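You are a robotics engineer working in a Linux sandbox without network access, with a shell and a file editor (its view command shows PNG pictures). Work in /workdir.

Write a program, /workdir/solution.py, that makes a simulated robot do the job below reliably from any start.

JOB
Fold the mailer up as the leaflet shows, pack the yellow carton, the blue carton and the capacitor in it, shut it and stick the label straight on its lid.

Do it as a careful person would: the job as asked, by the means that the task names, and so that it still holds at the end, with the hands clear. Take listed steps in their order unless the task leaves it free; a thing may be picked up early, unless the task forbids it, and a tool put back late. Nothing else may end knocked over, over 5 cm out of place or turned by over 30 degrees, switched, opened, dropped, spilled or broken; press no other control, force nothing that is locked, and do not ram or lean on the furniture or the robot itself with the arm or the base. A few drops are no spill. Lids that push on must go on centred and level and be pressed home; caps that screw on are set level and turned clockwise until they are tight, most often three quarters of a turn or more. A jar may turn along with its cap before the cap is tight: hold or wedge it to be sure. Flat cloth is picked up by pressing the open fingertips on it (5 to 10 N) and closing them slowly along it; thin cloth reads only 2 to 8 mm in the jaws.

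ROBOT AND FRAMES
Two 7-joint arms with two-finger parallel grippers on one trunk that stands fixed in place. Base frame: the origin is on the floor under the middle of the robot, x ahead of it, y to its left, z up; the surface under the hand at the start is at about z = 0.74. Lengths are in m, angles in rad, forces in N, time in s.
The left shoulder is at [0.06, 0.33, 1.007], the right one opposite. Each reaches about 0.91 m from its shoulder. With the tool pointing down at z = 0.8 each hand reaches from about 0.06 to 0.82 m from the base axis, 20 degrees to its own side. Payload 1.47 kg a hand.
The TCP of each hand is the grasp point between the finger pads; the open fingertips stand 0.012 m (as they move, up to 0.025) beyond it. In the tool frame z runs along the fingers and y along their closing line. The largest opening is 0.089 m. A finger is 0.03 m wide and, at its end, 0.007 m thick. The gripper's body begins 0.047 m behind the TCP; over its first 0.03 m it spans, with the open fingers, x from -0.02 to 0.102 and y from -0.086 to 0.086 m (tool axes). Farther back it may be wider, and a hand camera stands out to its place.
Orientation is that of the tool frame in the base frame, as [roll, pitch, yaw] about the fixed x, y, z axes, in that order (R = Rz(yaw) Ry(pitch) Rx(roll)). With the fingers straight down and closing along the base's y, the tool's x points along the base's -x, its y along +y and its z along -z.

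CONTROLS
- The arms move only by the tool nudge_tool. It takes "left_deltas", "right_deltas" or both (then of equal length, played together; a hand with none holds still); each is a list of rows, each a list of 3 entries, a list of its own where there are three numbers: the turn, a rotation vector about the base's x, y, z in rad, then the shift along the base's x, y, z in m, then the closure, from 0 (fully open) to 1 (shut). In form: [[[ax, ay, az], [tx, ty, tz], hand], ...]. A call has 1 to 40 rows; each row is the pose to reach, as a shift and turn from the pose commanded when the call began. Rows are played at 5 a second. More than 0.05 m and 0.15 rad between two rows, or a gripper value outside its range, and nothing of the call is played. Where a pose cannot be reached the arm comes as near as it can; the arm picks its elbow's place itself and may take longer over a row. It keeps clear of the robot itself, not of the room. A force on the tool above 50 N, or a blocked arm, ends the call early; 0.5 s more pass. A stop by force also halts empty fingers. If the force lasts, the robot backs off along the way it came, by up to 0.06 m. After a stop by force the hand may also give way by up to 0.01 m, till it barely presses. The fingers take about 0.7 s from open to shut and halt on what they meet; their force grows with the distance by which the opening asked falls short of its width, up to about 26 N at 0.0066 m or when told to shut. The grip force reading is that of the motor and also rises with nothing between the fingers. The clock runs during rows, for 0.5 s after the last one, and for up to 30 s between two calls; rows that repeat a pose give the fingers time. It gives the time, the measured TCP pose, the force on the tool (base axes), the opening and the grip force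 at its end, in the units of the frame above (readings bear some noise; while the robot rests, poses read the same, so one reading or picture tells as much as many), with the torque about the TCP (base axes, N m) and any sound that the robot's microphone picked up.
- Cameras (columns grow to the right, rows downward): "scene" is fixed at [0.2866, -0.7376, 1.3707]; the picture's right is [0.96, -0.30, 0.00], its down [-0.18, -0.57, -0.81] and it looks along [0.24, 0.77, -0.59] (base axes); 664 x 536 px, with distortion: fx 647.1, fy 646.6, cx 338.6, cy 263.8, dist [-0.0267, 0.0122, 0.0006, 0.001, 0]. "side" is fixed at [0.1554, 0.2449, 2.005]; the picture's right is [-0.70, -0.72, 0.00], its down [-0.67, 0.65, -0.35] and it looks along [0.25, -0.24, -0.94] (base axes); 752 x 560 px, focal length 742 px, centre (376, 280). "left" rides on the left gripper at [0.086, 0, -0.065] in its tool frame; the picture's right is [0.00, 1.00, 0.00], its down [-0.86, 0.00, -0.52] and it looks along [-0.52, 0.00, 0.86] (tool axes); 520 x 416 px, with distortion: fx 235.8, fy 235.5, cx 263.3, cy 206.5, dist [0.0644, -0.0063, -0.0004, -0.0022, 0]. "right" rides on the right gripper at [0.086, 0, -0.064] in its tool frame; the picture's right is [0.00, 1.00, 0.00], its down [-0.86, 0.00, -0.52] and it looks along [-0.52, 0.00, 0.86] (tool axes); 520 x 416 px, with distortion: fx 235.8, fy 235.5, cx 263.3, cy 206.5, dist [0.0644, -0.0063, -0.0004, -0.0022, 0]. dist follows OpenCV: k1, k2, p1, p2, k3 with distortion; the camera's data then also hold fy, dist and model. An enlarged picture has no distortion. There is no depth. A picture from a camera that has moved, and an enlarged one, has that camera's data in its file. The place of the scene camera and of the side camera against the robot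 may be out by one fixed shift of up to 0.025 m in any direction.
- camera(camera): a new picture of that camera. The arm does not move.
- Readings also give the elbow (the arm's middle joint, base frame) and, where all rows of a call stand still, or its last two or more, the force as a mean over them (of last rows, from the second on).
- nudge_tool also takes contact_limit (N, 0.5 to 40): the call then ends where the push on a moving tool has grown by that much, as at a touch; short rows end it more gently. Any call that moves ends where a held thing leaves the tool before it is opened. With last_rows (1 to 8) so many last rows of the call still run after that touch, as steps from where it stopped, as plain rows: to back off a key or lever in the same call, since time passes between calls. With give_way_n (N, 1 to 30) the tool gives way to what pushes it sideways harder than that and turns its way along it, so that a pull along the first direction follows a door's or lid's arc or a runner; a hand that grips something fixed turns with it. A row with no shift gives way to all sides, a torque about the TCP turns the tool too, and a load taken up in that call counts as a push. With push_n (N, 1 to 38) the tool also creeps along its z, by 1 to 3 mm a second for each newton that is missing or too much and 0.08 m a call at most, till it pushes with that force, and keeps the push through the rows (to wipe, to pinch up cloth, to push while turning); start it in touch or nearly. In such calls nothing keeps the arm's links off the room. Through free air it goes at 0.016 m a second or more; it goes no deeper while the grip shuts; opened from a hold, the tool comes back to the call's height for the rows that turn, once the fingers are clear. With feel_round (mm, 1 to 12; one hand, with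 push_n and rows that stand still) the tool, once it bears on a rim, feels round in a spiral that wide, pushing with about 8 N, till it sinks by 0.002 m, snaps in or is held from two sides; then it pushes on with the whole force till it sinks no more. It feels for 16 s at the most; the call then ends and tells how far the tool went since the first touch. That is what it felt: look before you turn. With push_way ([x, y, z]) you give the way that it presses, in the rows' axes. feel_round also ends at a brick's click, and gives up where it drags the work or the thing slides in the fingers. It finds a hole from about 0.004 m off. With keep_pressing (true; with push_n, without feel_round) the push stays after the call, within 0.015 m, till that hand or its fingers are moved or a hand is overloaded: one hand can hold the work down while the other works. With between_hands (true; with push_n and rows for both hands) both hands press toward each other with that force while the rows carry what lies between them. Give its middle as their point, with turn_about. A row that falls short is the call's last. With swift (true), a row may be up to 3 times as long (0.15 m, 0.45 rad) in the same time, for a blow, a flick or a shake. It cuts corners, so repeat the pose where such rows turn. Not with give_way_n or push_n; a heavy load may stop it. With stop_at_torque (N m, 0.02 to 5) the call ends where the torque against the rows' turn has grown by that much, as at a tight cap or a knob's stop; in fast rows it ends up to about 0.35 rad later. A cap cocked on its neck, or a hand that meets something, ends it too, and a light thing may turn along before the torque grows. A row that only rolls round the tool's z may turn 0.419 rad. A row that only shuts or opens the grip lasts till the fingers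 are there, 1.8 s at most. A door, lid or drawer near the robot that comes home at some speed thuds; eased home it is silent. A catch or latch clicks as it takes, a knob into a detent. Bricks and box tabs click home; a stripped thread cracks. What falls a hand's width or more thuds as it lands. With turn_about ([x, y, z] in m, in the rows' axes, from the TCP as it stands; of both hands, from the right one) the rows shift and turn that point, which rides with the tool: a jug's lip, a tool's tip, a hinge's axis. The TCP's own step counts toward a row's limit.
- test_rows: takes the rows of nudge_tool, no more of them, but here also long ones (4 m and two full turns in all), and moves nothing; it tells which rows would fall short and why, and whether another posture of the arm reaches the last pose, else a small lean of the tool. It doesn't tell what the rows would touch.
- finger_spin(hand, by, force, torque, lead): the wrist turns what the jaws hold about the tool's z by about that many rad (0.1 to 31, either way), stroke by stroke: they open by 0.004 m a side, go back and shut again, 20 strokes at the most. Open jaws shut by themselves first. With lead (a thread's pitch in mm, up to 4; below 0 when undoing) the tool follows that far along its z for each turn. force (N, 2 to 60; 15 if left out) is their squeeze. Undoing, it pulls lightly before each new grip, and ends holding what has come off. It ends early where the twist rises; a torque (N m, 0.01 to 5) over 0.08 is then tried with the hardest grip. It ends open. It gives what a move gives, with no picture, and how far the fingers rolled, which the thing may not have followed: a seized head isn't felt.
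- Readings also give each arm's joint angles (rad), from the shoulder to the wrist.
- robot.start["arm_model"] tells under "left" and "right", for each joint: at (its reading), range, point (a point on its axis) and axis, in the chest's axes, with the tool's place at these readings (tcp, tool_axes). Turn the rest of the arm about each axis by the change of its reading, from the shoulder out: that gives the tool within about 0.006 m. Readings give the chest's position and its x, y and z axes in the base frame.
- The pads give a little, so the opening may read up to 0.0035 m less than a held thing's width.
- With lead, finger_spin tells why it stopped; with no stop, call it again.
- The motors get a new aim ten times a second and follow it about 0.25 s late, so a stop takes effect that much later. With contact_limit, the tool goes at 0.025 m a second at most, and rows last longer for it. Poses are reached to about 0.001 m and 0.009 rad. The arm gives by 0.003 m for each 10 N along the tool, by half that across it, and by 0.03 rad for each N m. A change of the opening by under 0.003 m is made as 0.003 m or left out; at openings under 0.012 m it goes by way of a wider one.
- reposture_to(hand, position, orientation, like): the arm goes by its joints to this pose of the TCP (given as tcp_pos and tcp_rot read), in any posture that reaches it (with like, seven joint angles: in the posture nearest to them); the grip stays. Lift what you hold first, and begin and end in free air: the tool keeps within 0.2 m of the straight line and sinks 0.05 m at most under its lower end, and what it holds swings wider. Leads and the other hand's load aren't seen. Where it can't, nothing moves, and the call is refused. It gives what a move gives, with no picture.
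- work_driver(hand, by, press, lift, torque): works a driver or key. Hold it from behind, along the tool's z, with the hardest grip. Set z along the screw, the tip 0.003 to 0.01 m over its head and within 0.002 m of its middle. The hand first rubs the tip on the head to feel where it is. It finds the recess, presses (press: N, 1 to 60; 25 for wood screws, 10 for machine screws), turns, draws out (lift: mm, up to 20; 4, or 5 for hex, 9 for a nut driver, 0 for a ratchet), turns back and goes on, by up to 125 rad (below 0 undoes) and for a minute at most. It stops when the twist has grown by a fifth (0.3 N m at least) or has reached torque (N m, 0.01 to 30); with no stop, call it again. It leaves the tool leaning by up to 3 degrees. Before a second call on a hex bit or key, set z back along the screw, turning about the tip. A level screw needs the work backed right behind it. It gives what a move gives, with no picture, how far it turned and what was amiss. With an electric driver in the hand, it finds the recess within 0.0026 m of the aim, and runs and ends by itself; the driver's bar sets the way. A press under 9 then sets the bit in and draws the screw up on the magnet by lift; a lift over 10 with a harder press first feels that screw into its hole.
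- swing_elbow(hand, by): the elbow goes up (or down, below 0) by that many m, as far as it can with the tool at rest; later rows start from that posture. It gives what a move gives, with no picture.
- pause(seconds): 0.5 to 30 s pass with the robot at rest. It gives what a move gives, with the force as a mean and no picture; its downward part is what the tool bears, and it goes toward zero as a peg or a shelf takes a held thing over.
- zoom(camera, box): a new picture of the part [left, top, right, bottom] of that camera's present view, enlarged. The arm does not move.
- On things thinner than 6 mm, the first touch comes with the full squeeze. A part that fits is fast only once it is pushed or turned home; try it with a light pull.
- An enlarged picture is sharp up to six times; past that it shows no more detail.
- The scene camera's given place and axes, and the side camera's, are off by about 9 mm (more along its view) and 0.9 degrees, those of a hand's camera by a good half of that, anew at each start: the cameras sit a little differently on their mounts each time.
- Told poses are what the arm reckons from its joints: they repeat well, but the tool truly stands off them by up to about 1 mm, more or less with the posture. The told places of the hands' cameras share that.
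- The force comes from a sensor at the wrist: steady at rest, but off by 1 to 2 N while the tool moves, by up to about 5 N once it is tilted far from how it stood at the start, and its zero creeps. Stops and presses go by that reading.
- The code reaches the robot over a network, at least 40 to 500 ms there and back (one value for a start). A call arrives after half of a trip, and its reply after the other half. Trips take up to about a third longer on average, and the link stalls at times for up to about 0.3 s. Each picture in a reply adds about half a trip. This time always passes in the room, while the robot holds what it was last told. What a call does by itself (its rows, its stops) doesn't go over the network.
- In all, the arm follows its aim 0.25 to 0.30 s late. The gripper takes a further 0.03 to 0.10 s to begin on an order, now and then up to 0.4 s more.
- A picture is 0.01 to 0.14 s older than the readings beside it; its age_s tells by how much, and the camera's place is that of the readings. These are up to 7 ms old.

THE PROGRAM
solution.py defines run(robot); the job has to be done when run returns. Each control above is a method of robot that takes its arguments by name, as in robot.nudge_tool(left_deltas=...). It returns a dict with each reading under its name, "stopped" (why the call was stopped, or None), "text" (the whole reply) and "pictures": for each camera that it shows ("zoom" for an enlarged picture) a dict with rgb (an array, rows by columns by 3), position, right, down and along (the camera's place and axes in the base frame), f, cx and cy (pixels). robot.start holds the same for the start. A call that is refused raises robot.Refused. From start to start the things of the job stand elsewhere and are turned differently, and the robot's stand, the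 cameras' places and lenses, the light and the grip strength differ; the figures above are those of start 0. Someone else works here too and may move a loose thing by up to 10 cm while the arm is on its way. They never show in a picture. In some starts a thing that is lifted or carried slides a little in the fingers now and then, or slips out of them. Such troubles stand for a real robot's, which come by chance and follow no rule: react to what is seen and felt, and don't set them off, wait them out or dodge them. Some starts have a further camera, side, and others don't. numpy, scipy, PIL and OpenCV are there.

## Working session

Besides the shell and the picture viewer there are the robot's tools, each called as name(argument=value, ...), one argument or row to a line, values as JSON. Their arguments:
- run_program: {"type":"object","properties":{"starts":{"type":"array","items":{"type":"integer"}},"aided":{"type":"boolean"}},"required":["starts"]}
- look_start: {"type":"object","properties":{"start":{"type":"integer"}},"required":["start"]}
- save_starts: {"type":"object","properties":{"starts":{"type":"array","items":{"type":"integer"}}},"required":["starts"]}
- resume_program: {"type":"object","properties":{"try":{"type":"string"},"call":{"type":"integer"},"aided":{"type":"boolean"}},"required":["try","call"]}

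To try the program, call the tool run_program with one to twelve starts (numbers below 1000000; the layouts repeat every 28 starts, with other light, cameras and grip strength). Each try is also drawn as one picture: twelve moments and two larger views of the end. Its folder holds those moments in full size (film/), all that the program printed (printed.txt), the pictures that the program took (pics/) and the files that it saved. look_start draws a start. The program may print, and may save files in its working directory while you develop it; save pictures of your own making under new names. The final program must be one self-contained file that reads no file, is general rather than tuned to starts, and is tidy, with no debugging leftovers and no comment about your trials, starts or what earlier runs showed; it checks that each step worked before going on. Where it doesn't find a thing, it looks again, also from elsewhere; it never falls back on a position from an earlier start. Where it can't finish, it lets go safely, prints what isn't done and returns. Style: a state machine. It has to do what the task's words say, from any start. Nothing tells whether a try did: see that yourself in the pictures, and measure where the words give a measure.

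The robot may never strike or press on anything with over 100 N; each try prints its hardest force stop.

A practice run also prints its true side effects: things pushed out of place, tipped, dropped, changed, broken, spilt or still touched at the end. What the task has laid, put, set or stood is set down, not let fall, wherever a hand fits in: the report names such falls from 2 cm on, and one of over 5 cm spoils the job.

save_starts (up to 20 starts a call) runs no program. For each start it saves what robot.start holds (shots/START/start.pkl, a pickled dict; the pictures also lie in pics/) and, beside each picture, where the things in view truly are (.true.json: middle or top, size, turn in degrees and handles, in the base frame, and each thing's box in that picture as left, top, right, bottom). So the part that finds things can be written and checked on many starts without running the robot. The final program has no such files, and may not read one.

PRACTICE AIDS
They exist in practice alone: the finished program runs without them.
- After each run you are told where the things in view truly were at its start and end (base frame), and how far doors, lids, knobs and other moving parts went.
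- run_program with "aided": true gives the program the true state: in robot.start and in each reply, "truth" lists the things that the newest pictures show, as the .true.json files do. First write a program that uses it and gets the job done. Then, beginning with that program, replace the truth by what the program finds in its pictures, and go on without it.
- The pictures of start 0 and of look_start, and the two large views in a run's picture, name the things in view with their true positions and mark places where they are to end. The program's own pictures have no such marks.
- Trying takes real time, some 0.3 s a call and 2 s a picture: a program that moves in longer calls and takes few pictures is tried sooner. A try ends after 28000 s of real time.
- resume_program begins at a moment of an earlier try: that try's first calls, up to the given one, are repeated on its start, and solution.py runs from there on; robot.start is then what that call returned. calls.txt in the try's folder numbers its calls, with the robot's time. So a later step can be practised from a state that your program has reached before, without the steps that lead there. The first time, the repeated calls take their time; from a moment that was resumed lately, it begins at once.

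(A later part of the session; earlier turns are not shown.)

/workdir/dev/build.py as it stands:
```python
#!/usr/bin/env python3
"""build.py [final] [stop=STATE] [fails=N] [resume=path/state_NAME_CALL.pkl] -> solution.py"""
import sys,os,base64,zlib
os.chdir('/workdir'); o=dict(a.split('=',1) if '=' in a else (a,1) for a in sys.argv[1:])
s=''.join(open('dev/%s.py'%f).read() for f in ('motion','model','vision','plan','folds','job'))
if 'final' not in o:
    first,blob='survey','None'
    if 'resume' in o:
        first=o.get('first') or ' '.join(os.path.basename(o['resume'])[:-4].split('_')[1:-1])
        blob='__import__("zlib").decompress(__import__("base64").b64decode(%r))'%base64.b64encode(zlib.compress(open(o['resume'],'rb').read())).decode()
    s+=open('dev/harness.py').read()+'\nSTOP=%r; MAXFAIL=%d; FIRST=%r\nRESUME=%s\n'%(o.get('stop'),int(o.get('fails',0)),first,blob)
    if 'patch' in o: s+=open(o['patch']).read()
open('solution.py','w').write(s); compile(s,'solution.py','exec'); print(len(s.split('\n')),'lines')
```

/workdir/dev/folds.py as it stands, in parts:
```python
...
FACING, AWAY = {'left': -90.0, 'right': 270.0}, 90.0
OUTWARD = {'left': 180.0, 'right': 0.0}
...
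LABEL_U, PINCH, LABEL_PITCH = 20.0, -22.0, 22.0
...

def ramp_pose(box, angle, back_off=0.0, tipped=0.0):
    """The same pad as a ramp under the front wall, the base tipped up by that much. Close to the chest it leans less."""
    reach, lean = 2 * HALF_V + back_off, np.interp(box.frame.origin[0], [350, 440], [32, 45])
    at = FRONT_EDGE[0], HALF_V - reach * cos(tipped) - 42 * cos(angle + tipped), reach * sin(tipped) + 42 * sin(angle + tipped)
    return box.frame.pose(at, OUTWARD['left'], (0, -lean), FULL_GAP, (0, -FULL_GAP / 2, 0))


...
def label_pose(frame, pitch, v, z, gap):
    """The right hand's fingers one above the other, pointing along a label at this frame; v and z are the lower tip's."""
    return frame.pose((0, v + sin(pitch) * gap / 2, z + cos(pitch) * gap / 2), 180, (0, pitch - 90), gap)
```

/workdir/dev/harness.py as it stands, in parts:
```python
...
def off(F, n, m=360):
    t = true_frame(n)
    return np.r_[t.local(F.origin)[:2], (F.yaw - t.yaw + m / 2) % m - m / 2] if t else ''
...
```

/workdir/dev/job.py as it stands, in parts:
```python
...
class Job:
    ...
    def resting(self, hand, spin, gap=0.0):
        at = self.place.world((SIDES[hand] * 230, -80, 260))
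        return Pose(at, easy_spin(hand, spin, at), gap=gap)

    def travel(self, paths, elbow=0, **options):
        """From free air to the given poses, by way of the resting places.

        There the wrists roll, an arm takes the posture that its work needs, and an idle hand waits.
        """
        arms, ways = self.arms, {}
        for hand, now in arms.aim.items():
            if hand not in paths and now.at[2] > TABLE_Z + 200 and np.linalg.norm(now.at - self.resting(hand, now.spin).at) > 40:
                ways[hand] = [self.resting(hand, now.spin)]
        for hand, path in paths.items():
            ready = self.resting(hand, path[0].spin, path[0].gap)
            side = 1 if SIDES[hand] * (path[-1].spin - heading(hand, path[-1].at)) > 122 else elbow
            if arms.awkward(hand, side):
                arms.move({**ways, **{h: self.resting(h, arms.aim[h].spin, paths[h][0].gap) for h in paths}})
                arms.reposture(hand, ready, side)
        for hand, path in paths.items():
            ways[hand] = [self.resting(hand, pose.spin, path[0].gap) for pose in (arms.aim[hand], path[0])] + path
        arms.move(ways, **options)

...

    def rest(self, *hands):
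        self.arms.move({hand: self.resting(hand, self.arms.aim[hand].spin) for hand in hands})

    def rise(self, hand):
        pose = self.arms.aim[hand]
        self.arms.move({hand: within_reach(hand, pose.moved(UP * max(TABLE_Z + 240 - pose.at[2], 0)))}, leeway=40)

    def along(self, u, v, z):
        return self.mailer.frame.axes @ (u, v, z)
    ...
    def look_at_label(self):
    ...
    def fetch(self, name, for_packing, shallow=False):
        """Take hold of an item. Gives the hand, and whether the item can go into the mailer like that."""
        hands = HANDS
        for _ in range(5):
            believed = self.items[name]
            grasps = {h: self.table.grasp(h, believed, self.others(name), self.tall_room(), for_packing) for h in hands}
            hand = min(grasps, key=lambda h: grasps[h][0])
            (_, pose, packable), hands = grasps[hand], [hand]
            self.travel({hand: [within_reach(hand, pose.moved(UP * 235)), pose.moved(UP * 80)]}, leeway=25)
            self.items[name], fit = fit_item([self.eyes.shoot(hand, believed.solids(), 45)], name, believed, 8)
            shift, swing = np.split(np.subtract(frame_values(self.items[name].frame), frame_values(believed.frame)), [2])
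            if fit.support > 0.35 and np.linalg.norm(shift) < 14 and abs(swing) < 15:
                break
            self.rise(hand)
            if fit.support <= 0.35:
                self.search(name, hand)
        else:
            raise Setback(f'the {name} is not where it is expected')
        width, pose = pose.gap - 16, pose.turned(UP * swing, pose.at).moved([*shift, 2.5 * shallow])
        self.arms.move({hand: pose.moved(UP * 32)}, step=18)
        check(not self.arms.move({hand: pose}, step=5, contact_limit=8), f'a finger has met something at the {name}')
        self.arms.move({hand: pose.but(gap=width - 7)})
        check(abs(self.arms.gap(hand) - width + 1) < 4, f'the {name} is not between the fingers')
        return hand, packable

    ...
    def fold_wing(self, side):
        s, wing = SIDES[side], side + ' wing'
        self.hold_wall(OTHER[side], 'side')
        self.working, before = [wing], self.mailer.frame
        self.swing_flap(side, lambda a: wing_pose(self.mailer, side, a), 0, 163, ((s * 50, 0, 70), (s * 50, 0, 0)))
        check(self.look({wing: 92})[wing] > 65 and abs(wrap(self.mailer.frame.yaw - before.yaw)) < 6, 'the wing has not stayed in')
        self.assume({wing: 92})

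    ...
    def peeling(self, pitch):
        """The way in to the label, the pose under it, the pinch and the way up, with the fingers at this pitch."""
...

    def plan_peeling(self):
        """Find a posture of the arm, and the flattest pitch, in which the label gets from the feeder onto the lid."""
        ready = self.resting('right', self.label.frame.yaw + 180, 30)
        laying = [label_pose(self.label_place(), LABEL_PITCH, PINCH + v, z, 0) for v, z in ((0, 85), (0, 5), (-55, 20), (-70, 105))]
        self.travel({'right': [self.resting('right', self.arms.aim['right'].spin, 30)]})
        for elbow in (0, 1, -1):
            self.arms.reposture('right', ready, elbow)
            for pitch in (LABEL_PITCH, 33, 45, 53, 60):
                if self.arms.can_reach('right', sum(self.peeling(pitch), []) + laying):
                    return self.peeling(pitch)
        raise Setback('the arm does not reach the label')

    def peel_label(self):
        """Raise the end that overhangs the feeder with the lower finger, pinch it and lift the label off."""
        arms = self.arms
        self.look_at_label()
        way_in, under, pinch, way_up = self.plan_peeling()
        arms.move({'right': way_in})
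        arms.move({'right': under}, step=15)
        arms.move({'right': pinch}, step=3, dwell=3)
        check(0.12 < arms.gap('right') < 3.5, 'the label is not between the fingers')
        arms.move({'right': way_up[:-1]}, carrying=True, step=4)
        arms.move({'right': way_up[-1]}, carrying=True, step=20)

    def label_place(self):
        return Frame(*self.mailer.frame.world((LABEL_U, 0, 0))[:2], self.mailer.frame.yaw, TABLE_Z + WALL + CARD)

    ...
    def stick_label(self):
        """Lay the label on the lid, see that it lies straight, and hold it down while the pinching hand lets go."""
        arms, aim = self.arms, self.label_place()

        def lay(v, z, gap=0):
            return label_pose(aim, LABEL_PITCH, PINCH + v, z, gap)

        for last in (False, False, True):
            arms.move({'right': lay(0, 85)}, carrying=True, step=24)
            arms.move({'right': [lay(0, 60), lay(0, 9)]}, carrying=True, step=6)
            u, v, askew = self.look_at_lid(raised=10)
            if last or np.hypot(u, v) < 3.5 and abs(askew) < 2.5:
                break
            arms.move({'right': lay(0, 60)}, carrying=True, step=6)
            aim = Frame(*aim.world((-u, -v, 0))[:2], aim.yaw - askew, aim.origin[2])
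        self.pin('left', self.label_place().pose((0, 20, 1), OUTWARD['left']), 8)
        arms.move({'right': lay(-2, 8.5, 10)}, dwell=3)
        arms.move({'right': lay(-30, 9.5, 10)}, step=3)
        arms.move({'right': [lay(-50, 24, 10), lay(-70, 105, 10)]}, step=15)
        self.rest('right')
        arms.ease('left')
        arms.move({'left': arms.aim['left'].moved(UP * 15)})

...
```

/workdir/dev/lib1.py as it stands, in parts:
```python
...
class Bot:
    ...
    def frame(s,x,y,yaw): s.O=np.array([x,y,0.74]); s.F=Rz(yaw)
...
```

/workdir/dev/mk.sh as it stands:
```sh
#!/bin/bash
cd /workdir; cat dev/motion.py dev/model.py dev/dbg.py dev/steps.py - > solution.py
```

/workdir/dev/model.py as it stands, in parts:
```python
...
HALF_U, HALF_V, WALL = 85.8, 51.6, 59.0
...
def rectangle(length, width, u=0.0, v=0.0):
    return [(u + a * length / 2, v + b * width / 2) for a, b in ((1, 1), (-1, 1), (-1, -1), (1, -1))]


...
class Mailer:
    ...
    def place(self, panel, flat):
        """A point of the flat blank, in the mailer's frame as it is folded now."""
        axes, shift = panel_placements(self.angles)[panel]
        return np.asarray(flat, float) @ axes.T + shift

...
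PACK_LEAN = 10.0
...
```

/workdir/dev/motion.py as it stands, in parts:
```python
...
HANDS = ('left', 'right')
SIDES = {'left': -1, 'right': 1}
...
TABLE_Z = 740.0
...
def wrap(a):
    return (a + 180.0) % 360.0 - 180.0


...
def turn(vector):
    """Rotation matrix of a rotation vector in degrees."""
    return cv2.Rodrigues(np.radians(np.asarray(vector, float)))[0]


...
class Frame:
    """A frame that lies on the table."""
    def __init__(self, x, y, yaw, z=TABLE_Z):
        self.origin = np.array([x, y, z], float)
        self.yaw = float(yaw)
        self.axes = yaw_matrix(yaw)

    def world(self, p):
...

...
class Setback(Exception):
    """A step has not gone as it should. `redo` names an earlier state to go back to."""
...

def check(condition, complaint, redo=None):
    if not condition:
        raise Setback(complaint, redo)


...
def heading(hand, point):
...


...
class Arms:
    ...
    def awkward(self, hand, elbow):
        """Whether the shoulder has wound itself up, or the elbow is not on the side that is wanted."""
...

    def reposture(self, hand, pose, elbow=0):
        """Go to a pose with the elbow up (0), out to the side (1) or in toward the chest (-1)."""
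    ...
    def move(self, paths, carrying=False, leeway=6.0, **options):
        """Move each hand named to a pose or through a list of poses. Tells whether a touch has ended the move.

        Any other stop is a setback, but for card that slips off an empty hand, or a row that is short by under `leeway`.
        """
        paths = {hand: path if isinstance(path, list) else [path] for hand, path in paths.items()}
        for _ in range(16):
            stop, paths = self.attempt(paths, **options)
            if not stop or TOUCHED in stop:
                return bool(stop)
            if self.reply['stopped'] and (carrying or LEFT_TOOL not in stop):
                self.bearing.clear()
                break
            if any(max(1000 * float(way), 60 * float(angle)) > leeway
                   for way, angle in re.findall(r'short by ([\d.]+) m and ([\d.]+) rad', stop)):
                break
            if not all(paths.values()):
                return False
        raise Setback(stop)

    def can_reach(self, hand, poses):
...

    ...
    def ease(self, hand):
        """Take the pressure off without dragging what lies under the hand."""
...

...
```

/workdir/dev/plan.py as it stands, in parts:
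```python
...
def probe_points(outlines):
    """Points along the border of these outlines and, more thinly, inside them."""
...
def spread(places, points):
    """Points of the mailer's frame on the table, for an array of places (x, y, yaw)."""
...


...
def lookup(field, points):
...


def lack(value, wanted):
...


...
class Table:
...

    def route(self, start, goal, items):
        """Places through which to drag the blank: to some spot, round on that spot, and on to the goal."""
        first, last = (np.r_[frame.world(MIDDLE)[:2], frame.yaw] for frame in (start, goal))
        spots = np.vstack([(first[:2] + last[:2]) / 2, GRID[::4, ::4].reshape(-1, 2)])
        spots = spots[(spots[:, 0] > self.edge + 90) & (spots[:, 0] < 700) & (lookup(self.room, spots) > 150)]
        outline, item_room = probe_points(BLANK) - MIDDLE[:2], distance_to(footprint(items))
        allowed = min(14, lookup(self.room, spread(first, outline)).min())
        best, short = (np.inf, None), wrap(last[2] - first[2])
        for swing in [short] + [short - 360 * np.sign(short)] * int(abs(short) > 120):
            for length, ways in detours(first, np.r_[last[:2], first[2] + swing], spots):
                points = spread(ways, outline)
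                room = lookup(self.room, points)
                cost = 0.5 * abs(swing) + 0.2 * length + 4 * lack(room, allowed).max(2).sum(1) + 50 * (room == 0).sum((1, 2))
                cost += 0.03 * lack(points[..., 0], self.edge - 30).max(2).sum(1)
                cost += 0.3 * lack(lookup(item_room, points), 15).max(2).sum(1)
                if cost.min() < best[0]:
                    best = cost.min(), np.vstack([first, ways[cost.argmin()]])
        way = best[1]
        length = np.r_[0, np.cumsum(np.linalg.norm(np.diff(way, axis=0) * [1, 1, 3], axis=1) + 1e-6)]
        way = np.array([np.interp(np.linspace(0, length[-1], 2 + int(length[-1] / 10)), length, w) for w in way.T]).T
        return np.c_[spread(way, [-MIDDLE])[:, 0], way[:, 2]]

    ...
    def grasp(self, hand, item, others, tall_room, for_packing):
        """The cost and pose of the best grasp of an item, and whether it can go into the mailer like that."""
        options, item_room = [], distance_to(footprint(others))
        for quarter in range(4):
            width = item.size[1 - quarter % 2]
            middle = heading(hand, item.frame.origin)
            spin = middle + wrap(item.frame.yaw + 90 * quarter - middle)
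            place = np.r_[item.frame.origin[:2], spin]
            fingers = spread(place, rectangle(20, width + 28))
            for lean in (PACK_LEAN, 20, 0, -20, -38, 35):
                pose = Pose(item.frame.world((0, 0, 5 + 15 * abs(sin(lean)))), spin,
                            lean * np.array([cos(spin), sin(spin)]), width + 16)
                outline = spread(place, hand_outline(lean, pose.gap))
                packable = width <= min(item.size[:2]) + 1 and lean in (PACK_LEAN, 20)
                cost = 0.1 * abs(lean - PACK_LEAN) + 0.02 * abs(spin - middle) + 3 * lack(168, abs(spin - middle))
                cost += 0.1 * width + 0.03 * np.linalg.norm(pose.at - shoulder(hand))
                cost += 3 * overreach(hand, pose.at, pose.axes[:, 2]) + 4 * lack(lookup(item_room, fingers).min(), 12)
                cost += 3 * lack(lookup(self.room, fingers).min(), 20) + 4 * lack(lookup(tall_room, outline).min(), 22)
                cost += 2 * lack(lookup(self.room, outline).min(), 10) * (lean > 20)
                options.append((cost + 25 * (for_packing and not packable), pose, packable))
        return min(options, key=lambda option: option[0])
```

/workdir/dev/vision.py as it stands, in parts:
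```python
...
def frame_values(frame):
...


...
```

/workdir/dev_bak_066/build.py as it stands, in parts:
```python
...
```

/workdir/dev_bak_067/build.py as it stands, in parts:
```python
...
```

```bash
cd /workdir && cp -r dev dev_bak_070 && python3 - <<'E'
import re
def sub(f,a,b,n=1):
    s=open(f).read(); assert s.count(a)>=1,(f,a); assert n!=1 or s.count(a)==1,(f,a,s.count(a)); open(f,'w').write(s.replace(a,b))
M,J,F,P='dev/motion.py','dev/job.py','dev/folds.py','dev/plan.py'
sub(M,"        self.yaw = float(yaw)\n","        self.yaw = wrap(float(yaw))\n")
sub(M,'''def check(condition''','''class OutOfReach(Setback):
    """An arm does not get to a pose from the posture that it is in."""


def check(condition''')
sub(M,"        raise Setback(stop)\n","        raise Setback(stop) if self.reply['stopped'] else OutOfReach(stop)\n")
sub(J,"""            shift, swing = np.split(np.subtract(frame_values(self.items[name].frame), frame_values(believed.frame)), [2])
""","""            shift = (self.items[name].frame.origin - believed.frame.origin)[:2]
            swing = wrap(self.items[name].frame.yaw - believed.frame.yaw)
""")
# rest with fallback
sub(J,'''    def rest(self, *hands):
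        self.arms.move({hand: self.resting(hand, self.arms.aim[hand].spin) for hand in hands})
''','''    def rest(self, *hands):
        poses = {hand: self.resting(hand, self.arms.aim[hand].spin) for hand in hands}
        try:
            self.arms.move(poses)
        except OutOfReach:
            for hand, pose in poses.items():
                self.arms.reposture(hand, pose)
''')
sub(J,'''        arms, ways = self.arms, {}
        for hand, now in arms.aim.items():
            if hand not in paths and now.at[2] > TABLE_Z + 200 and np.linalg.norm(now.at - self.resting(hand, now.spin).at) > 40:
                ways[hand] = [self.resting(hand, now.spin)]
        for hand, path in paths.items():
            ready = self.resting(hand, path[0].spin, path[0].gap)
            side = 1 if SIDES[hand] * (path[-1].spin - heading(hand, path[-1].at)) > 122 else elbow
            if arms.awkward(hand, side):
                arms.move({**ways, **{h: self.resting(h, arms.aim[h].spin, paths[h][0].gap) for h in paths}})
                arms.reposture(hand, ready, side)
''','''        arms, ways = self.arms, {}
        for hand, now in arms.aim.items():
            if hand not in paths and now.at[2] > TABLE_Z + 200 and np.linalg.norm(now.at - self.resting(hand, now.spin).at) > 40:
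                ways[hand] = [self.resting(hand, now.spin)]
        for hand, path in paths.items():
            side = 1 if SIDES[hand] * (path[-1].spin - heading(hand, path[-1].at)) > 122 else elbow
            if arms.awkward(hand, side):
                self.rest(*ways, *paths)
                arms.reposture(hand, self.resting(hand, path[0].spin), side)
''')
# ramp lean
sub(F,'''def ramp_pose(box, angle, back_off=0.0, tipped=0.0):
    """The same pad as a ramp under the front wall, the base tipped up by that much. Close to the chest it leans less."""
    reach, lean = 2 * HALF_V + back_off, np.interp(box.frame.origin[0], [350, 440], [32, 45])
''','''def ramp_pose(box, angle, back_off=0.0, tipped=0.0):
    """The same pad as a ramp under the front wall, the base tipped up by that much. Close to the chest it leans less."""
    reach, lean = 2 * HALF_V + back_off, np.interp(box.frame.origin[0], [420, 480], [31, 45])
''')
sub(P,'''    def route(self, start, goal, items):''','''    def farther_out(self, place):
        """The place, moved away from the chest as far as there is room, for work with the fingers pointing forward."""
        spots = place.world(np.outer(np.arange(0, lack(place.origin[0], 505) + 1, 10), (0, 1, 0)))
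        places = np.c_[spots[:, :2], np.full(len(spots), place.yaw)]
        free = lookup(self.room, spread(places, probe_points([rectangle(260, 200)]))).min(1) > 8
        return Frame(*places[max(np.cumprod(free).sum() - 1, 0)])

    def route(self, start, goal, items):''')
sub(J,'''        s, wing = SIDES[side], side + ' wing'
''','''        s, wing = SIDES[side], side + ' wing'
        self.place = self.table.farther_out(self.place)
''')
sub(P,"cost = 0.1 * abs(lean - PACK_LEAN) + 0.02 * abs(spin - middle) + 3 * lack(168, abs(spin - middle))",
      "cost = 0.1 * abs(lean - PACK_LEAN) + 3 * lack(168, abs(spin - middle))\n                cost += 0.03 * abs(spin - (FACING[hand] - 90 if for_packing else middle))")
# label
a=open(J).read(); i=a.index('    def plan_peeling(self):'); j=a.index('        arms.move({\'right\': way_in})\n        arms.move({\'right\': under}')
a=a[:i]+'''    def laying(self):
        return [label_pose(self.label_place(), LABEL_PITCH, PINCH + v, z, 0) for v, z in ((0, 85), (0, 5), (-55, 20), (-100, 150))]

    def find_posture(self, spin, ways):
        """Try the right arm's postures in turn. Gives the number of the first of these ways that one of them allows."""
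        for elbow in (0, 1, -1):
            self.arms.reposture('right', self.resting('right', spin), elbow)
            for k, way in enumerate(ways):
                if self.arms.can_reach('right', way):
                    return k
        raise OutOfReach('no posture of the arm reaches the label\\'s places')

    def peel_label(self):
        """Raise the end that overhangs the feeder with the lower finger, pinch it and lift the label off."""
        arms = self.arms
        self.look_at_label()
        self.rest(*HANDS)
        spin, choices = self.label.frame.yaw + 180, [self.peeling(pitch) for pitch in (LABEL_PITCH, 33, 45, 53, 60)]
        try:
            choice = self.find_posture(spin, [sum(parts, []) + self.laying() for parts in choices])
        except OutOfReach:
            choice = self.find_posture(spin, [sum(parts, []) for parts in choices])
        way_in, under, pinch, way_up = choices[choice]
'''+a[j:]
open(J,'w').write(a)
sub(J,'''        for last in (False, False, True):
            arms.move({'right': lay(0, 85)}''','''        if not arms.can_reach('right', self.laying()):
            self.find_posture(aim.yaw + 180, [self.laying()])
        for last in (False, False, True):
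            arms.move({'right': lay(0, 85)}''')
sub(J,'''        arms.move({'right': [lay(-50, 24, 10), lay(-70, 105, 10)]}, step=15)
        self.rest('right')
        arms.ease('left')
''','''        arms.move({'right': [lay(-50, 24, 10), lay(-100, 150, 10)]}, step=20, leeway=40)
        arms.reposture('right', self.resting('right', aim.yaw + OUTWARD['right']))
        arms.ease('left')
''')
E
grep -n "def reposture" -A 12 dev/motion.py; grep -n "yaw" dev/job.py | head -40
```

```text
197:    def reposture(self, hand, pose, elbow=0):
198-        """Go to a pose with the elbow up (0), out to the side (1) or in toward the chest (-1)."""
199-        way, s = heading(hand, pose.at), SIDES[hand]
200-        like = [s * way + 70 * elbow, -15 - 25 * abs(elbow), -55 * elbow, 124, -32 * elbow, 77, s * (way - pose.spin) + 28 * elbow]
201-        try:
202-            self.reply = self.robot.reposture_to(hand=hand, position=(pose.tcp / 1000).tolist(), like=np.radians(like).tolist(),
203-                                                 orientation=Rotation.from_matrix(pose.axes).as_euler('xyz').tolist())
204-        except self.robot.Refused:
205-            return
206-        self.resync(hand)
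207-
208-    def rows(self, paths, step, swing):
209-        here = {hand: self.aim[hand] for hand in paths}
158:        return np.linalg.norm(frame.origin - self.place.origin) > 35 or abs(wrap(frame.yaw - self.place.yaw)) > 10
182:        return self.eyes.aimed(hand, target, self.place.axes[:2, :2] @ tilt, distance, spin + self.place.yaw)
285:            swing = wrap(self.items[name].frame.yaw - believed.frame.yaw)
318:            self.items[name] = self.lying(name, *end.at[:2], item.frame.yaw + end.spin - start.spin)
322:    def lying(self, name, x, y, yaw):
324:        return Item(Frame(x, y, yaw, TABLE_Z + CARD * on_card), ITEMS[name])
372:        self.items[name] = self.lying(name, *frame.world((goal, v, 0))[:2], item.frame.yaw)
381:                                              OUTWARD[hand] + frame.yaw, FULL_GAP)})
429:            there = np.linalg.norm(frame.origin - self.place.origin) < 9 and abs(wrap(frame.yaw - self.place.yaw)) < 3.5
601:        check(self.look({wing: 92})[wing] > 65 and abs(wrap(self.mailer.frame.yaw - before.yaw)) < 6, 'the wing has not stayed in')
685:        spin, choices = self.label.frame.yaw + 180, [self.peeling(pitch) for pitch in (LABEL_PITCH, 33, 45, 53, 60)]
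699:        return Frame(*self.mailer.frame.world((LABEL_U, 0, 0))[:2], self.mailer.frame.yaw, TABLE_Z + WALL + CARD)
704:        self.view_from({'left': self.eyes.aimed('left', place.origin, (0, 0), 250, OUTWARD['left'] + place.yaw)})
717:            self.find_posture(aim.yaw + 180, [self.laying()])
725:            aim = Frame(*aim.world((-u, -v, 0))[:2], aim.yaw - askew, aim.origin[2])
730:        arms.reposture('right', self.resting('right', aim.yaw + OUTWARD['right']))
```

```bash
cd /workdir && python3 dev/build.py fails=4 && nproc
```

```text
2041 lines
2
```

run_program(
  starts=[1,9,13,21,5,6,8,10,11,14,15,18],
  aided=true,
)

```text
start 1: the program ran to its end; ended at 887 s after 333 calls; force stops 0; side effects: none; picture: runs/071_start1/film.png
truly, at the start (base frame, m): mailer middle [0.518, 0.069, 0.741], turned -98.0 degrees; yellow carton middle [0.786, 0.303, 0.749], turned 27.0 degrees; mailer inside top [0.522, 0.068, 0.743], turned -98.0 degrees; blue carton middle [0.709, 0.259, 0.748], turned 84.0 degrees; capacitor middle [0.509, 0.395, 0.749], turned 121.0 degrees; label middle [0.694, -0.235, 0.816], turned -69.0 degrees; mailer right front ear middle [0.425, -0.025, 0.741], turned to -0.0 degrees (shut 90.0, open 0.0); mailer right outer wall middle [0.503, -0.046, 0.741], turned to -0.0 degrees (shut 90.0, open 0.0); mailer right wall top middle [0.498, -0.078, 0.741], turned to -0.0 degrees (shut 90.0, open 0.0); mailer front wall middle [0.438, 0.079, 0.741], turned to -0.0 degrees (shut 90.0, open 0.0); mailer right inner wall middle [0.494, -0.11, 0.741], turned to -0.0 degrees (shut 90.0, open 0.0); mailer left front ear middle [0.454, 0.183, 0.741], turned to -0.0 degrees (shut 90.0, open 0.0); mailer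 left wall top middle [0.538, 0.216, 0.741], turned to -0.0 degrees (shut 90.0, open 0.0); mailer left inner wall middle [0.543, 0.247, 0.741], turned to -0.0 degrees (shut 90.0, open 0.0); mailer left outer wall middle [0.534, 0.183, 0.741], turned to -0.0 degrees (shut 90.0, open 0.0); mailer right back ear middle [0.583, -0.046, 0.741], turned to 0.0 degrees (shut 90.0, open 0.0)
truly, at the end (base frame, m): mailer middle [0.512, 0.004, 0.741], turned -91.0 degrees; yellow carton middle [0.509, 0.05, 0.752], turned -1.0 degrees; mailer inside top [0.516, 0.004, 0.743], turned -91.0 degrees; blue carton middle [0.509, -0.041, 0.751], turned -1.0 degrees; capacitor middle [0.509, 0.006, 0.752], turned -1.0 degrees; label middle [0.511, -0.015, 0.8], turned -91.0 degrees; mailer left wall top middle [0.513, 0.087, 0.8], turned to 92.7 degrees (shut 90.0, open 0.0); mailer right wall top middle [0.51, -0.079, 0.8], turned to 91.3 degrees (shut 90.0, open 0.0); mailer left front ear middle [0.484, 0.087, 0.77], turned to 89.4 degrees (shut 90.0, open 0.0); mailer right front ear middle [0.481, -0.078, 0.77], turned to 89.4 degrees (shut 90.0, open 0.0); mailer left outer wall middle [0.513, 0.09, 0.771], turned to 89.5 degrees (shut 90.0, open 0.0); mailer left lid wing middle [0.514, 0.076, 0.777], turned to 95.1 degrees (shut 90.0, open 0.0); mailer left inner wall middle [0.513, 0.083, 0.772], turned to 86.6 degrees (shut 90.0, open 0.0); mailer right outer wall middle [0.51, -0.082, 0.771], turned to 89.5 degrees (shut 90.0, open 0.0); mailer right lid wing middle [0.512, -0.069, 0.777], turned to 93.3 degrees (shut 90.0, open 0.0); mailer right inner wall middle [0.511, -0.075, 0.772], turned to 88.0 degrees (shut 90.0, open 0.0)
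truly, parts that move: mailer right front ear turns from 90 (shut) to 0 (open) degrees: -0 at the start, -6.1 to 149.7 on the way, 89.4 at the end; mailer right outer wall turns from 90 (shut) to 0 (open) degrees: -0 at the start, -0 to 90.4 on the way, 89.5 at the end; mailer right wall top turns from 90 (shut) to 0 (open) degrees: -0 at the start, -0.9 to 98.8 on the way, 91.3 at the end; mailer front wall turns from 90 (shut) to 0 (open) degrees: -0 at the start, -0.1 to 139 on the way, 89.3 at the end; mailer right inner wall turns from 90 (shut) to 0 (open) degrees: -0 at the start, -0 to 106.7 on the way, 88 at the end; mailer left front ear turns from 90 (shut) to 0 (open) degrees: -0 at the start, -6.1 to 153.8 on the way, 89.4 at the end; mailer left wall top turns from 90 (shut) to 0 (open) degrees: -0 at the start, -0.2 to 97.9 on the way, 92.7 at the end; mailer left inner wall turns from 90 (shut) to 0 (open) degrees: -0 at the start, -0 to 109 on the way, 86.6 at the end
The mailer is folded, packed, shut and labelled.

start 9: the program ran to its end; ended at 431 s after 188 calls; force stops 1, the hardest at 50 N; side effects: sp box is still touched; picture: runs/071_start9/film.png
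truly, at the start (base frame, m): mailer middle [0.7, -0.052, 0.741], turned 112.0 degrees; yellow carton middle [0.7, 0.235, 0.749], turned -172.0 degrees; mailer inside top [0.696, -0.053, 0.743], turned 112.0 degrees; blue carton middle [0.57, 0.194, 0.748], turned -151.0 degrees; capacitor middle [0.757, 0.304, 0.749], turned -167.0 degrees; label middle [0.605, -0.385, 0.816], turned -58.0 degrees; mailer tuck flap middle [0.48, -0.139, 0.741], turned to -0.0 degrees (shut 90.0, open 0.0); mailer lid middle [0.551, -0.111, 0.741], turned to -0.0 degrees (shut 90.0, open 0.0); mailer left lid wing middle [0.586, -0.2, 0.741], turned to 0.0 degrees (shut 90.0, open 0.0); mailer right lid wing middle [0.515, -0.022, 0.741], turned to 0.0 degrees (shut 90.0, open 0.0); mailer back wall middle [0.624, -0.082, 0.741], turned to -0.0 degrees (shut 90.0, open 0.0); mailer left back ear middle [0.665, -0.179, 0.741], turned to 0.0 degrees (shut 90.0, open 0.0); mailer right back ear middle [0.587, 0.016, 0.741], turned to 0.0 degrees (shut 90.0, open 0.0); label feeder middle [0.647, -0.359, 0.777], turned -58.0 degrees; mailer left outer wall middle [0.742, -0.159, 0.741], turned to -0.0 degrees (shut 90.0, open 0.0); mailer right outer wall middle [0.657, 0.055, 0.741], turned to -0.0 degrees (shut 90.0, open 0.0)
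truly, at the end (base frame, m): mailer middle [0.582, 0.071, 0.741], turned -88.0 degrees; yellow carton middle [0.662, 0.325, 0.749], turned -171.0 degrees; mailer inside top [0.586, 0.071, 0.743], turned -88.0 degrees; blue carton middle [0.63, 0.38, 0.748], turned -151.0 degrees; capacitor middle [0.757, 0.304, 0.749], turned -167.0 degrees; label middle [0.605, -0.385, 0.816], turned -58.0 degrees; mailer right outer wall middle [0.586, -0.044, 0.742], turned to 0.6 degrees (shut 90.0, open 0.0); mailer front wall middle [0.504, 0.068, 0.754], turned to 25.7 degrees (shut 90.0, open 0.0); mailer right front ear middle [0.509, -0.037, 0.754], turned to 1.1 degrees (shut 90.0, open 0.0); mailer back wall middle [0.662, 0.074, 0.748], turned to 13.2 degrees (shut 90.0, open 0.0); mailer right wall top middle [0.587, -0.077, 0.742], turned to -0.1 degrees (shut 90.0, open 0.0); mailer right back ear middle [0.664, -0.031, 0.748], turned to 1.2 degrees (shut 90.0, open 0.0); mailer left lid wing middle [0.736, 0.172, 0.766], turned to 0.2 degrees (shut 90.0, open 0.0); mailer right inner wall middle [0.588, -0.109, 0.742], turned to 0.1 degrees (shut 90.0, open 0.0); mailer left outer wall middle [0.578, 0.186, 0.742], turned to 0.0 degrees (shut 90.0, open 0.0); mailer left front ear middle [0.501, 0.173, 0.754], turned to 0.2 degrees (shut 90.0, open 0.0)
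truly, parts that move: mailer tuck flap turns from 90 (shut) to 0 (open) degrees: -0 at the start, -0 to 0.3 on the way, 0.2 at the end; mailer lid turns from 90 (shut) to 0 (open) degrees: -0 at the start, -0.4 to 0.2 on the way, -0.4 at the end; mailer left lid wing turns from 90 (shut) to 0 (open) degrees: 0 at the start, -0.1 to 0.2 on the way, 0.2 at the end; mailer right lid wing turns from 90 (shut) to 0 (open) degrees: 0 at the start, 0 to 0.3 on the way, 0.2 at the end; mailer back wall turns from 90 (shut) to 0 (open) degrees: -0 at the start, -0 to 13.7 on the way, 13.2 at the end; mailer left back ear turns from 90 (shut) to 0 (open) degrees: 0 at the start, 0 to 0.3 on the way, 0.3 at the end; mailer right back ear turns from 90 (shut) to 0 (open) degrees: 0 at the start, 0 to 1.4 on the way, 1.2 at the end; mailer left outer wall turns from 90 (shut) to 0 (open) degrees: -0 at the start, -0 to 2.6 on the way, 0 at the end
lid: left hand out of reach, approached as far as the arm can: row 25 (row 25: the arm is stretched; short by 
lid: stopped in row 18 (right hand): the force on the tool passed its limit at 50 N (the readings are from aft
lid: left hand out of reach, approached as far as the arm can: row 25 (row 25: the arm is stretched; short by 
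lid: left hand out of reach, approached as far as the arm can: row 25 (row 25: the arm is stretched; short by 
lid: left hand out of reach, approached as far as the arm can: row 1 (row 1: the arm is stretched; short by 0.

start 13: the program ran to its end; ended at 249 s after 143 calls; force stops 0; side effects: none; picture: runs/071_start13/film.png
truly, at the start (base frame, m): mailer middle [0.497, 0.145, 0.741], turned -76.0 degrees; yellow carton middle [0.607, 0.401, 0.749], turned 176.0 degrees; mailer inside top [0.501, 0.146, 0.743], turned -76.0 degrees; blue carton middle [0.417, 0.441, 0.748], turned -98.0 degrees; capacitor middle [0.38, 0.275, 0.749], turned -134.0 degrees; label middle [0.577, -0.13, 0.816], turned -114.0 degrees; mailer left inner wall middle [0.453, 0.32, 0.741], turned to -0.0 degrees (shut 90.0, open 0.0); mailer left wall top middle [0.46, 0.289, 0.741], turned to -0.0 degrees (shut 90.0, open 0.0); mailer left outer wall middle [0.469, 0.257, 0.741], turned to -0.0 degrees (shut 90.0, open 0.0); mailer right front ear middle [0.446, 0.024, 0.741], turned to -0.0 degrees (shut 90.0, open 0.0); mailer left back ear middle [0.548, 0.267, 0.741], turned to 0.0 degrees (shut 90.0, open 0.0); mailer left front ear middle [0.394, 0.227, 0.741], turned to -0.0 degrees (shut 90.0, open 0.0); mailer right wall top middle [0.534, 0.002, 0.741], turned to -0.0 degrees (shut 90.0, open 0.0); folded blue t-shirt middle [0.57, 0.733, 0.769], turned -89.0 degrees; mailer right inner wall middle [0.542, -0.029, 0.741], turned to -0.0 degrees (shut 90.0, open 0.0); mailer right outer wall middle [0.526, 0.034, 0.741], turned to -0.0 degrees (shut 90.0, open 0.0)
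truly, at the end (base frame, m): mailer middle [0.423, 0.072, 0.742], turned -93.0 degrees; yellow carton middle [0.607, 0.401, 0.749], turned 176.0 degrees; mailer inside top [0.427, 0.072, 0.743], turned -93.0 degrees; blue carton middle [0.417, 0.441, 0.748], turned -98.0 degrees; capacitor middle [0.5, 0.416, 0.749], turned -133.0 degrees; label middle [0.577, -0.13, 0.816], turned -114.0 degrees; mailer front wall middle [0.346, 0.077, 0.754], turned to 25.6 degrees (shut 90.0, open 0.0); mailer left front ear middle [0.353, 0.181, 0.754], turned to 0.1 degrees (shut 90.0, open 0.0); mailer right front ear middle [0.341, -0.028, 0.754], turned to 0.2 degrees (shut 90.0, open 0.0); mailer left outer wall middle [0.43, 0.187, 0.742], turned to 0.1 degrees (shut 90.0, open 0.0); mailer left wall top middle [0.432, 0.22, 0.742], turned to -0.1 degrees (shut 90.0, open 0.0); mailer right outer wall middle [0.417, -0.043, 0.742], turned to 0.6 degrees (shut 90.0, open 0.0); mailer back wall middle [0.504, 0.067, 0.748], turned to 13.5 degrees (shut 90.0, open 0.0); mailer left inner wall middle [0.434, 0.252, 0.742], turned to 0.1 degrees (shut 90.0, open 0.0); mailer left back ear middle [0.508, 0.172, 0.748], turned to 0.1 degrees (shut 90.0, open 0.0); mailer right wall top middle [0.415, -0.076, 0.742], turned to -0.1 degrees (shut 90.0, open 0.0)
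truly, parts that move: mailer left inner wall turns from 90 (shut) to 0 (open) degrees: -0 at the start, -0 to 0.2 on the way, 0.1 at the end; mailer left wall top turns from 90 (shut) to 0 (open) degrees: -0 at the start, -0.2 to -0 on the way, -0.1 at the end; mailer left outer wall turns from 90 (shut) to 0 (open) degrees: -0 at the start, -0 to 2.6 on the way, 0.1 at the end; mailer right front ear turns from 90 (shut) to 0 (open) degrees: -0 at the start, -0.1 to 0.2 on the way, 0.2 at the end; mailer left back ear turns from 90 (shut) to 0 (open) degrees: 0 at the start, 0 to 0.1 on the way, 0.1 at the end; mailer left front ear turns from 90 (shut) to 0 (open) degrees: -0 at the start, -0 to 0.1 on the way, 0.1 at the end; mailer right wall top turns from 90 (shut) to 0 (open) degrees: -0 at the start, -0.2 to -0 on the way, -0.1 at the end; mailer right inner wall turns from 90 (shut) to 0 (open) degrees: -0 at the start, -0 to 0.2 on the way, 0.1 at the end
crease: left hand out of reach, approached as far as the arm can: row 11 (row 11: the arm would meet the robot
crease: left hand out of reach, approached as far as the arm can: row 1 (row 1: the arm would meet the robot's
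crease: left hand out of reach, approached as far as the arm can: row 1 (row 1: the arm would meet the robot's
crease: left hand out of reach, approached as far as the arm can: row 1 (row 1: the arm would meet the robot's
crease: left hand out of reach, approached as far as the arm can: row 1 (row 1: the arm would meet the robot's

start 21: the program ran to its end; ended at 936 s after 387 calls; force stops 0; side effects: none; picture: runs/071_start21/film.png
truly, at the start (base frame, m): mailer middle [0.327, -0.028, 0.741], turned -97.0 degrees; yellow carton middle [0.532, 0.162, 0.749], turned 111.0 degrees; mailer inside top [0.331, -0.028, 0.743], turned -97.0 degrees; blue carton middle [0.348, 0.287, 0.748], turned 112.0 degrees; capacitor middle [0.461, 0.201, 0.749], turned 40.0 degrees; label middle [0.395, -0.363, 0.816], turned -118.0 degrees; mailer right lid wing middle [0.476, -0.141, 0.741], turned to 0.0 degrees (shut 90.0, open 0.0); mailer right back ear middle [0.395, -0.141, 0.741], turned to 0.0 degrees (shut 90.0, open 0.0); mailer lid middle [0.487, -0.046, 0.741], turned to -0.0 degrees (shut 90.0, open 0.0); mailer back wall middle [0.408, -0.037, 0.741], turned to -0.0 degrees (shut 90.0, open 0.0); mailer right outer wall middle [0.314, -0.142, 0.741], turned to -0.0 degrees (shut 90.0, open 0.0); mailer right wall top middle [0.311, -0.175, 0.741], turned to -0.0 degrees (shut 90.0, open 0.0); mailer right inner wall middle [0.307, -0.207, 0.741], turned to -0.0 degrees (shut 90.0, open 0.0); mailer tuck flap middle [0.562, -0.054, 0.741], turned to -0.0 degrees (shut 90.0, open 0.0); mailer left inner wall middle [0.348, 0.151, 0.741], turned to -0.0 degrees (shut 90.0, open 0.0); mailer left lid wing middle [0.498, 0.049,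 0.741], turned to 0.0 degrees (shut 90.0, open 0.0)
truly, at the end (base frame, m): mailer middle [0.354, 0.051, 0.741], turned -89.0 degrees; yellow carton middle [0.352, 0.093, 0.752], turned 0.0 degrees; mailer inside top [0.358, 0.051, 0.743], turned -89.0 degrees; blue carton middle [0.353, 0.008, 0.751], turned 92.0 degrees; capacitor middle [0.34, 0.216, 0.749], turned 4.0 degrees; label middle [0.395, -0.363, 0.816], turned -118.0 degrees; mailer left lid wing middle [0.404, 0.148, 0.851], turned to -0.5 degrees (shut 90.0, open 0.0); mailer right lid wing middle [0.408, -0.044, 0.851], turned to -0.3 degrees (shut 90.0, open 0.0); mailer tuck flap middle [0.407, 0.052, 0.926], turned to 0.4 degrees (shut 90.0, open 0.0); mailer left wall top middle [0.352, 0.133, 0.8], turned to 92.2 degrees (shut 90.0, open 0.0); mailer right wall top middle [0.355, -0.032, 0.8], turned to 93.6 degrees (shut 90.0, open 0.0); mailer left outer wall middle [0.352, 0.137, 0.771], turned to 89.5 degrees (shut 90.0, open 0.0); mailer left front ear middle [0.323, 0.133, 0.77], turned to 89.4 degrees (shut 90.0, open 0.0); mailer left inner wall middle [0.352, 0.13, 0.772], turned to 87.1 degrees (shut 90.0, open 0.0); mailer lid middle [0.406, 0.052, 0.85], turned to -0.8 degrees (shut 90.0, open 0.0); mailer left back ear middle [0.381, 0.134, 0.77], turned to 89.4 degrees (shut 90.0, open 0.0)
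truly, parts that move: mailer right lid wing turns from 90 (shut) to 0 (open) degrees: 0 at the start, -0.4 to 1.5 on the way, -0.3 at the end; mailer right back ear turns from 90 (shut) to 0 (open) degrees: 0 at the start, -27.8 to 141.7 on the way, 89.4 at the end; mailer lid turns from 90 (shut) to 0 (open) degrees: -0 at the start, -1.2 to 1.5 on the way, -0.8 at the end; mailer back wall turns from 90 (shut) to 0 (open) degrees: -0 at the start, -0 to 148.3 on the way, 89.9 at the end; mailer right outer wall turns from 90 (shut) to 0 (open) degrees: -0 at the start, -0 to 90.4 on the way, 89.5 at the end; mailer right wall top turns from 90 (shut) to 0 (open) degrees: -0 at the start, -0.9 to 99.4 on the way, 93.6 at the end; mailer right inner wall turns from 90 (shut) to 0 (open) degrees: -0 at the start, -0 to 108.7 on the way, 85.7 at the end; mailer tuck flap turns from 90 (shut) to 0 (open) degrees: -0 at the start, -0 to 1.4 on the way, 0.4 at the end
align: stopped in row 8 (left hand): the held thing left the tool; the commanded pose is now the measured one
capacitor: stopped in row 27 (left hand): the held thing left the tool; the commanded pose is now the measured
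capacitor: the capacitor is not where it is expected
capacitor: the capacitor is not where it is expected
capacitor: the capacitor is not where it is expected

start 5: the program ran to its end; ended at 925 s after 360 calls; force stops 0; side effects: none; picture: runs/071_start5/film.png
truly, at the start (base frame, m): mailer middle [0.589, -0.015, 0.741], turned -67.0 degrees; yellow carton middle [0.643, 0.196, 0.749], turned 97.0 degrees; mailer inside top [0.593, -0.014, 0.743], turned -67.0 degrees; blue carton middle [0.691, 0.294, 0.748], turned 32.0 degrees; capacitor middle [0.515, 0.247, 0.749], turned -32.0 degrees; label middle [0.688, -0.387, 0.816], turned -88.0 degrees; mailer right front ear middle [0.558, -0.143, 0.741], turned to -0.0 degrees (shut 90.0, open 0.0); mailer front wall middle [0.515, -0.047, 0.741], turned to 0.0 degrees (shut 90.0, open 0.0); mailer right outer wall middle [0.635, -0.122, 0.741], turned to -0.0 degrees (shut 90.0, open 0.0); mailer right wall top middle [0.648, -0.152, 0.741], turned to -0.0 degrees (shut 90.0, open 0.0); mailer right inner wall middle [0.661, -0.181, 0.741], turned to -0.0 degrees (shut 90.0, open 0.0); mailer right back ear middle [0.704, -0.08, 0.741], turned to 0.0 degrees (shut 90.0, open 0.0); mailer left front ear middle [0.475, 0.049, 0.741], turned to -0.0 degrees (shut 90.0, open 0.0); mailer back wall middle [0.664, 0.017, 0.741], turned to -0.0 degrees (shut 90.0, open 0.0); mailer left inner wall middle [0.518, 0.15, 0.741], turned to -0.0 degrees (shut 90.0, open 0.0); mailer left outer wall middle [0.544, 0.091, 0.741], turned to -0.0 degrees (shut 90.0, open 0.0)
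truly, at the end (base frame, m): mailer middle [0.53, 0.001, 0.741], turned -88.0 degrees; yellow carton middle [0.527, 0.05, 0.752], turned 1.0 degrees; mailer inside top [0.534, 0.001, 0.743], turned -88.0 degrees; blue carton middle [0.528, -0.043, 0.751], turned 2.0 degrees; capacitor middle [0.528, 0.004, 0.752], turned -178.0 degrees; label middle [0.531, -0.019, 0.8], turned -88.0 degrees; mailer left wall top middle [0.527, 0.084, 0.801], turned to 86.7 degrees (shut 90.0, open 0.0); mailer right wall top middle [0.533, -0.082, 0.801], turned to 89.2 degrees (shut 90.0, open 0.0); mailer left front ear middle [0.497, 0.083, 0.77], turned to 89.4 degrees (shut 90.0, open 0.0); mailer right front ear middle [0.504, -0.083, 0.77], turned to 89.4 degrees (shut 90.0, open 0.0); mailer left outer wall middle [0.526, 0.087, 0.771], turned to 89.5 degrees (shut 90.0, open 0.0); mailer left lid wing middle [0.528, 0.074, 0.777], turned to 95.3 degrees (shut 90.0, open 0.0); mailer left inner wall middle [0.527, 0.08, 0.772], turned to 92.6 degrees (shut 90.0, open 0.0); mailer right outer wall middle [0.533, -0.085, 0.771], turned to 89.5 degrees (shut 90.0, open 0.0); mailer right lid wing middle [0.534, -0.071, 0.777], turned to 94.8 degrees (shut 90.0, open 0.0); mailer right inner wall middle [0.533, -0.078, 0.772], turned to 90.1 degrees (shut 90.0, open 0.0)
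truly, parts that move: mailer right front ear turns from 90 (shut) to 0 (open) degrees: -0 at the start, -6.7 to 142.7 on the way, 89.4 at the end; mailer front wall turns from 90 (shut) to 0 (open) degrees: 0 at the start, 0 to 139.4 on the way, 89.3 at the end; mailer right outer wall turns from 90 (shut) to 0 (open) degrees: -0 at the start, -0 to 90.4 on the way, 89.5 at the end; mailer right wall top turns from 90 (shut) to 0 (open) degrees: -0 at the start, -0.9 to 98.2 on the way, 89.2 at the end; mailer right inner wall turns from 90 (shut) to 0 (open) degrees: -0 at the start, -0 to 109.6 on the way, 90.1 at the end; mailer right back ear turns from 90 (shut) to 0 (open) degrees: 0 at the start, -17.2 to 143.9 on the way, 89.5 at the end; mailer left front ear turns from 90 (shut) to 0 (open) degrees: -0 at the start, -6.7 to 146 on the way, 89.4 at the end; mailer back wall turns from 90 (shut) to 0 (open) degrees: -0 at the start, -0 to 144 on the way, 91.2 at the end
The mailer is folded, packed, shut and labelled.

start 6: the program ran to its end; ended at 1093 s after 419 calls; force stops 0; side effects: none; picture: runs/071_start6/film.png
truly, at the start (base frame, m): mailer middle [0.497, -0.041, 0.741], turned -128.0 degrees; yellow carton middle [0.513, 0.339, 0.749], turned -161.0 degrees; mailer inside top [0.5, -0.044, 0.743], turned -128.0 degrees; blue carton middle [0.377, 0.206, 0.748], turned -80.0 degrees; capacitor middle [0.537, 0.23, 0.749], turned 50.0 degrees; label middle [0.564, -0.355, 0.816], turned -69.0 degrees; mailer right outer wall middle [0.425, -0.132, 0.741], turned to -0.0 degrees (shut 90.0, open 0.0); mailer right wall top middle [0.405, -0.157, 0.741], turned to -0.0 degrees (shut 90.0, open 0.0); mailer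 right inner wall middle [0.385, -0.183, 0.741], turned to -0.0 degrees (shut 90.0, open 0.0); mailer right back ear middle [0.494, -0.173, 0.741], turned to 0.0 degrees (shut 90.0, open 0.0); mailer right front ear middle [0.369, -0.074, 0.741], turned to -0.0 degrees (shut 90.0, open 0.0); mailer left front ear middle [0.5, 0.09, 0.741], turned to -0.0 degrees (shut 90.0, open 0.0); mailer right lid wing middle [0.563, -0.216, 0.741], turned to 0.0 degrees (shut 90.0, open 0.0); mailer back wall middle [0.561, -0.092, 0.741], turned to -0.0 degrees (shut 90.0, open 0.0); mailer left inner wall middle [0.609, 0.1, 0.741], turned to -0.0 degrees (shut 90.0, open 0.0); mailer left wall top middle [0.589, 0.075, 0.741], turned to -0.0 degrees (shut 90.0, open 0.0)
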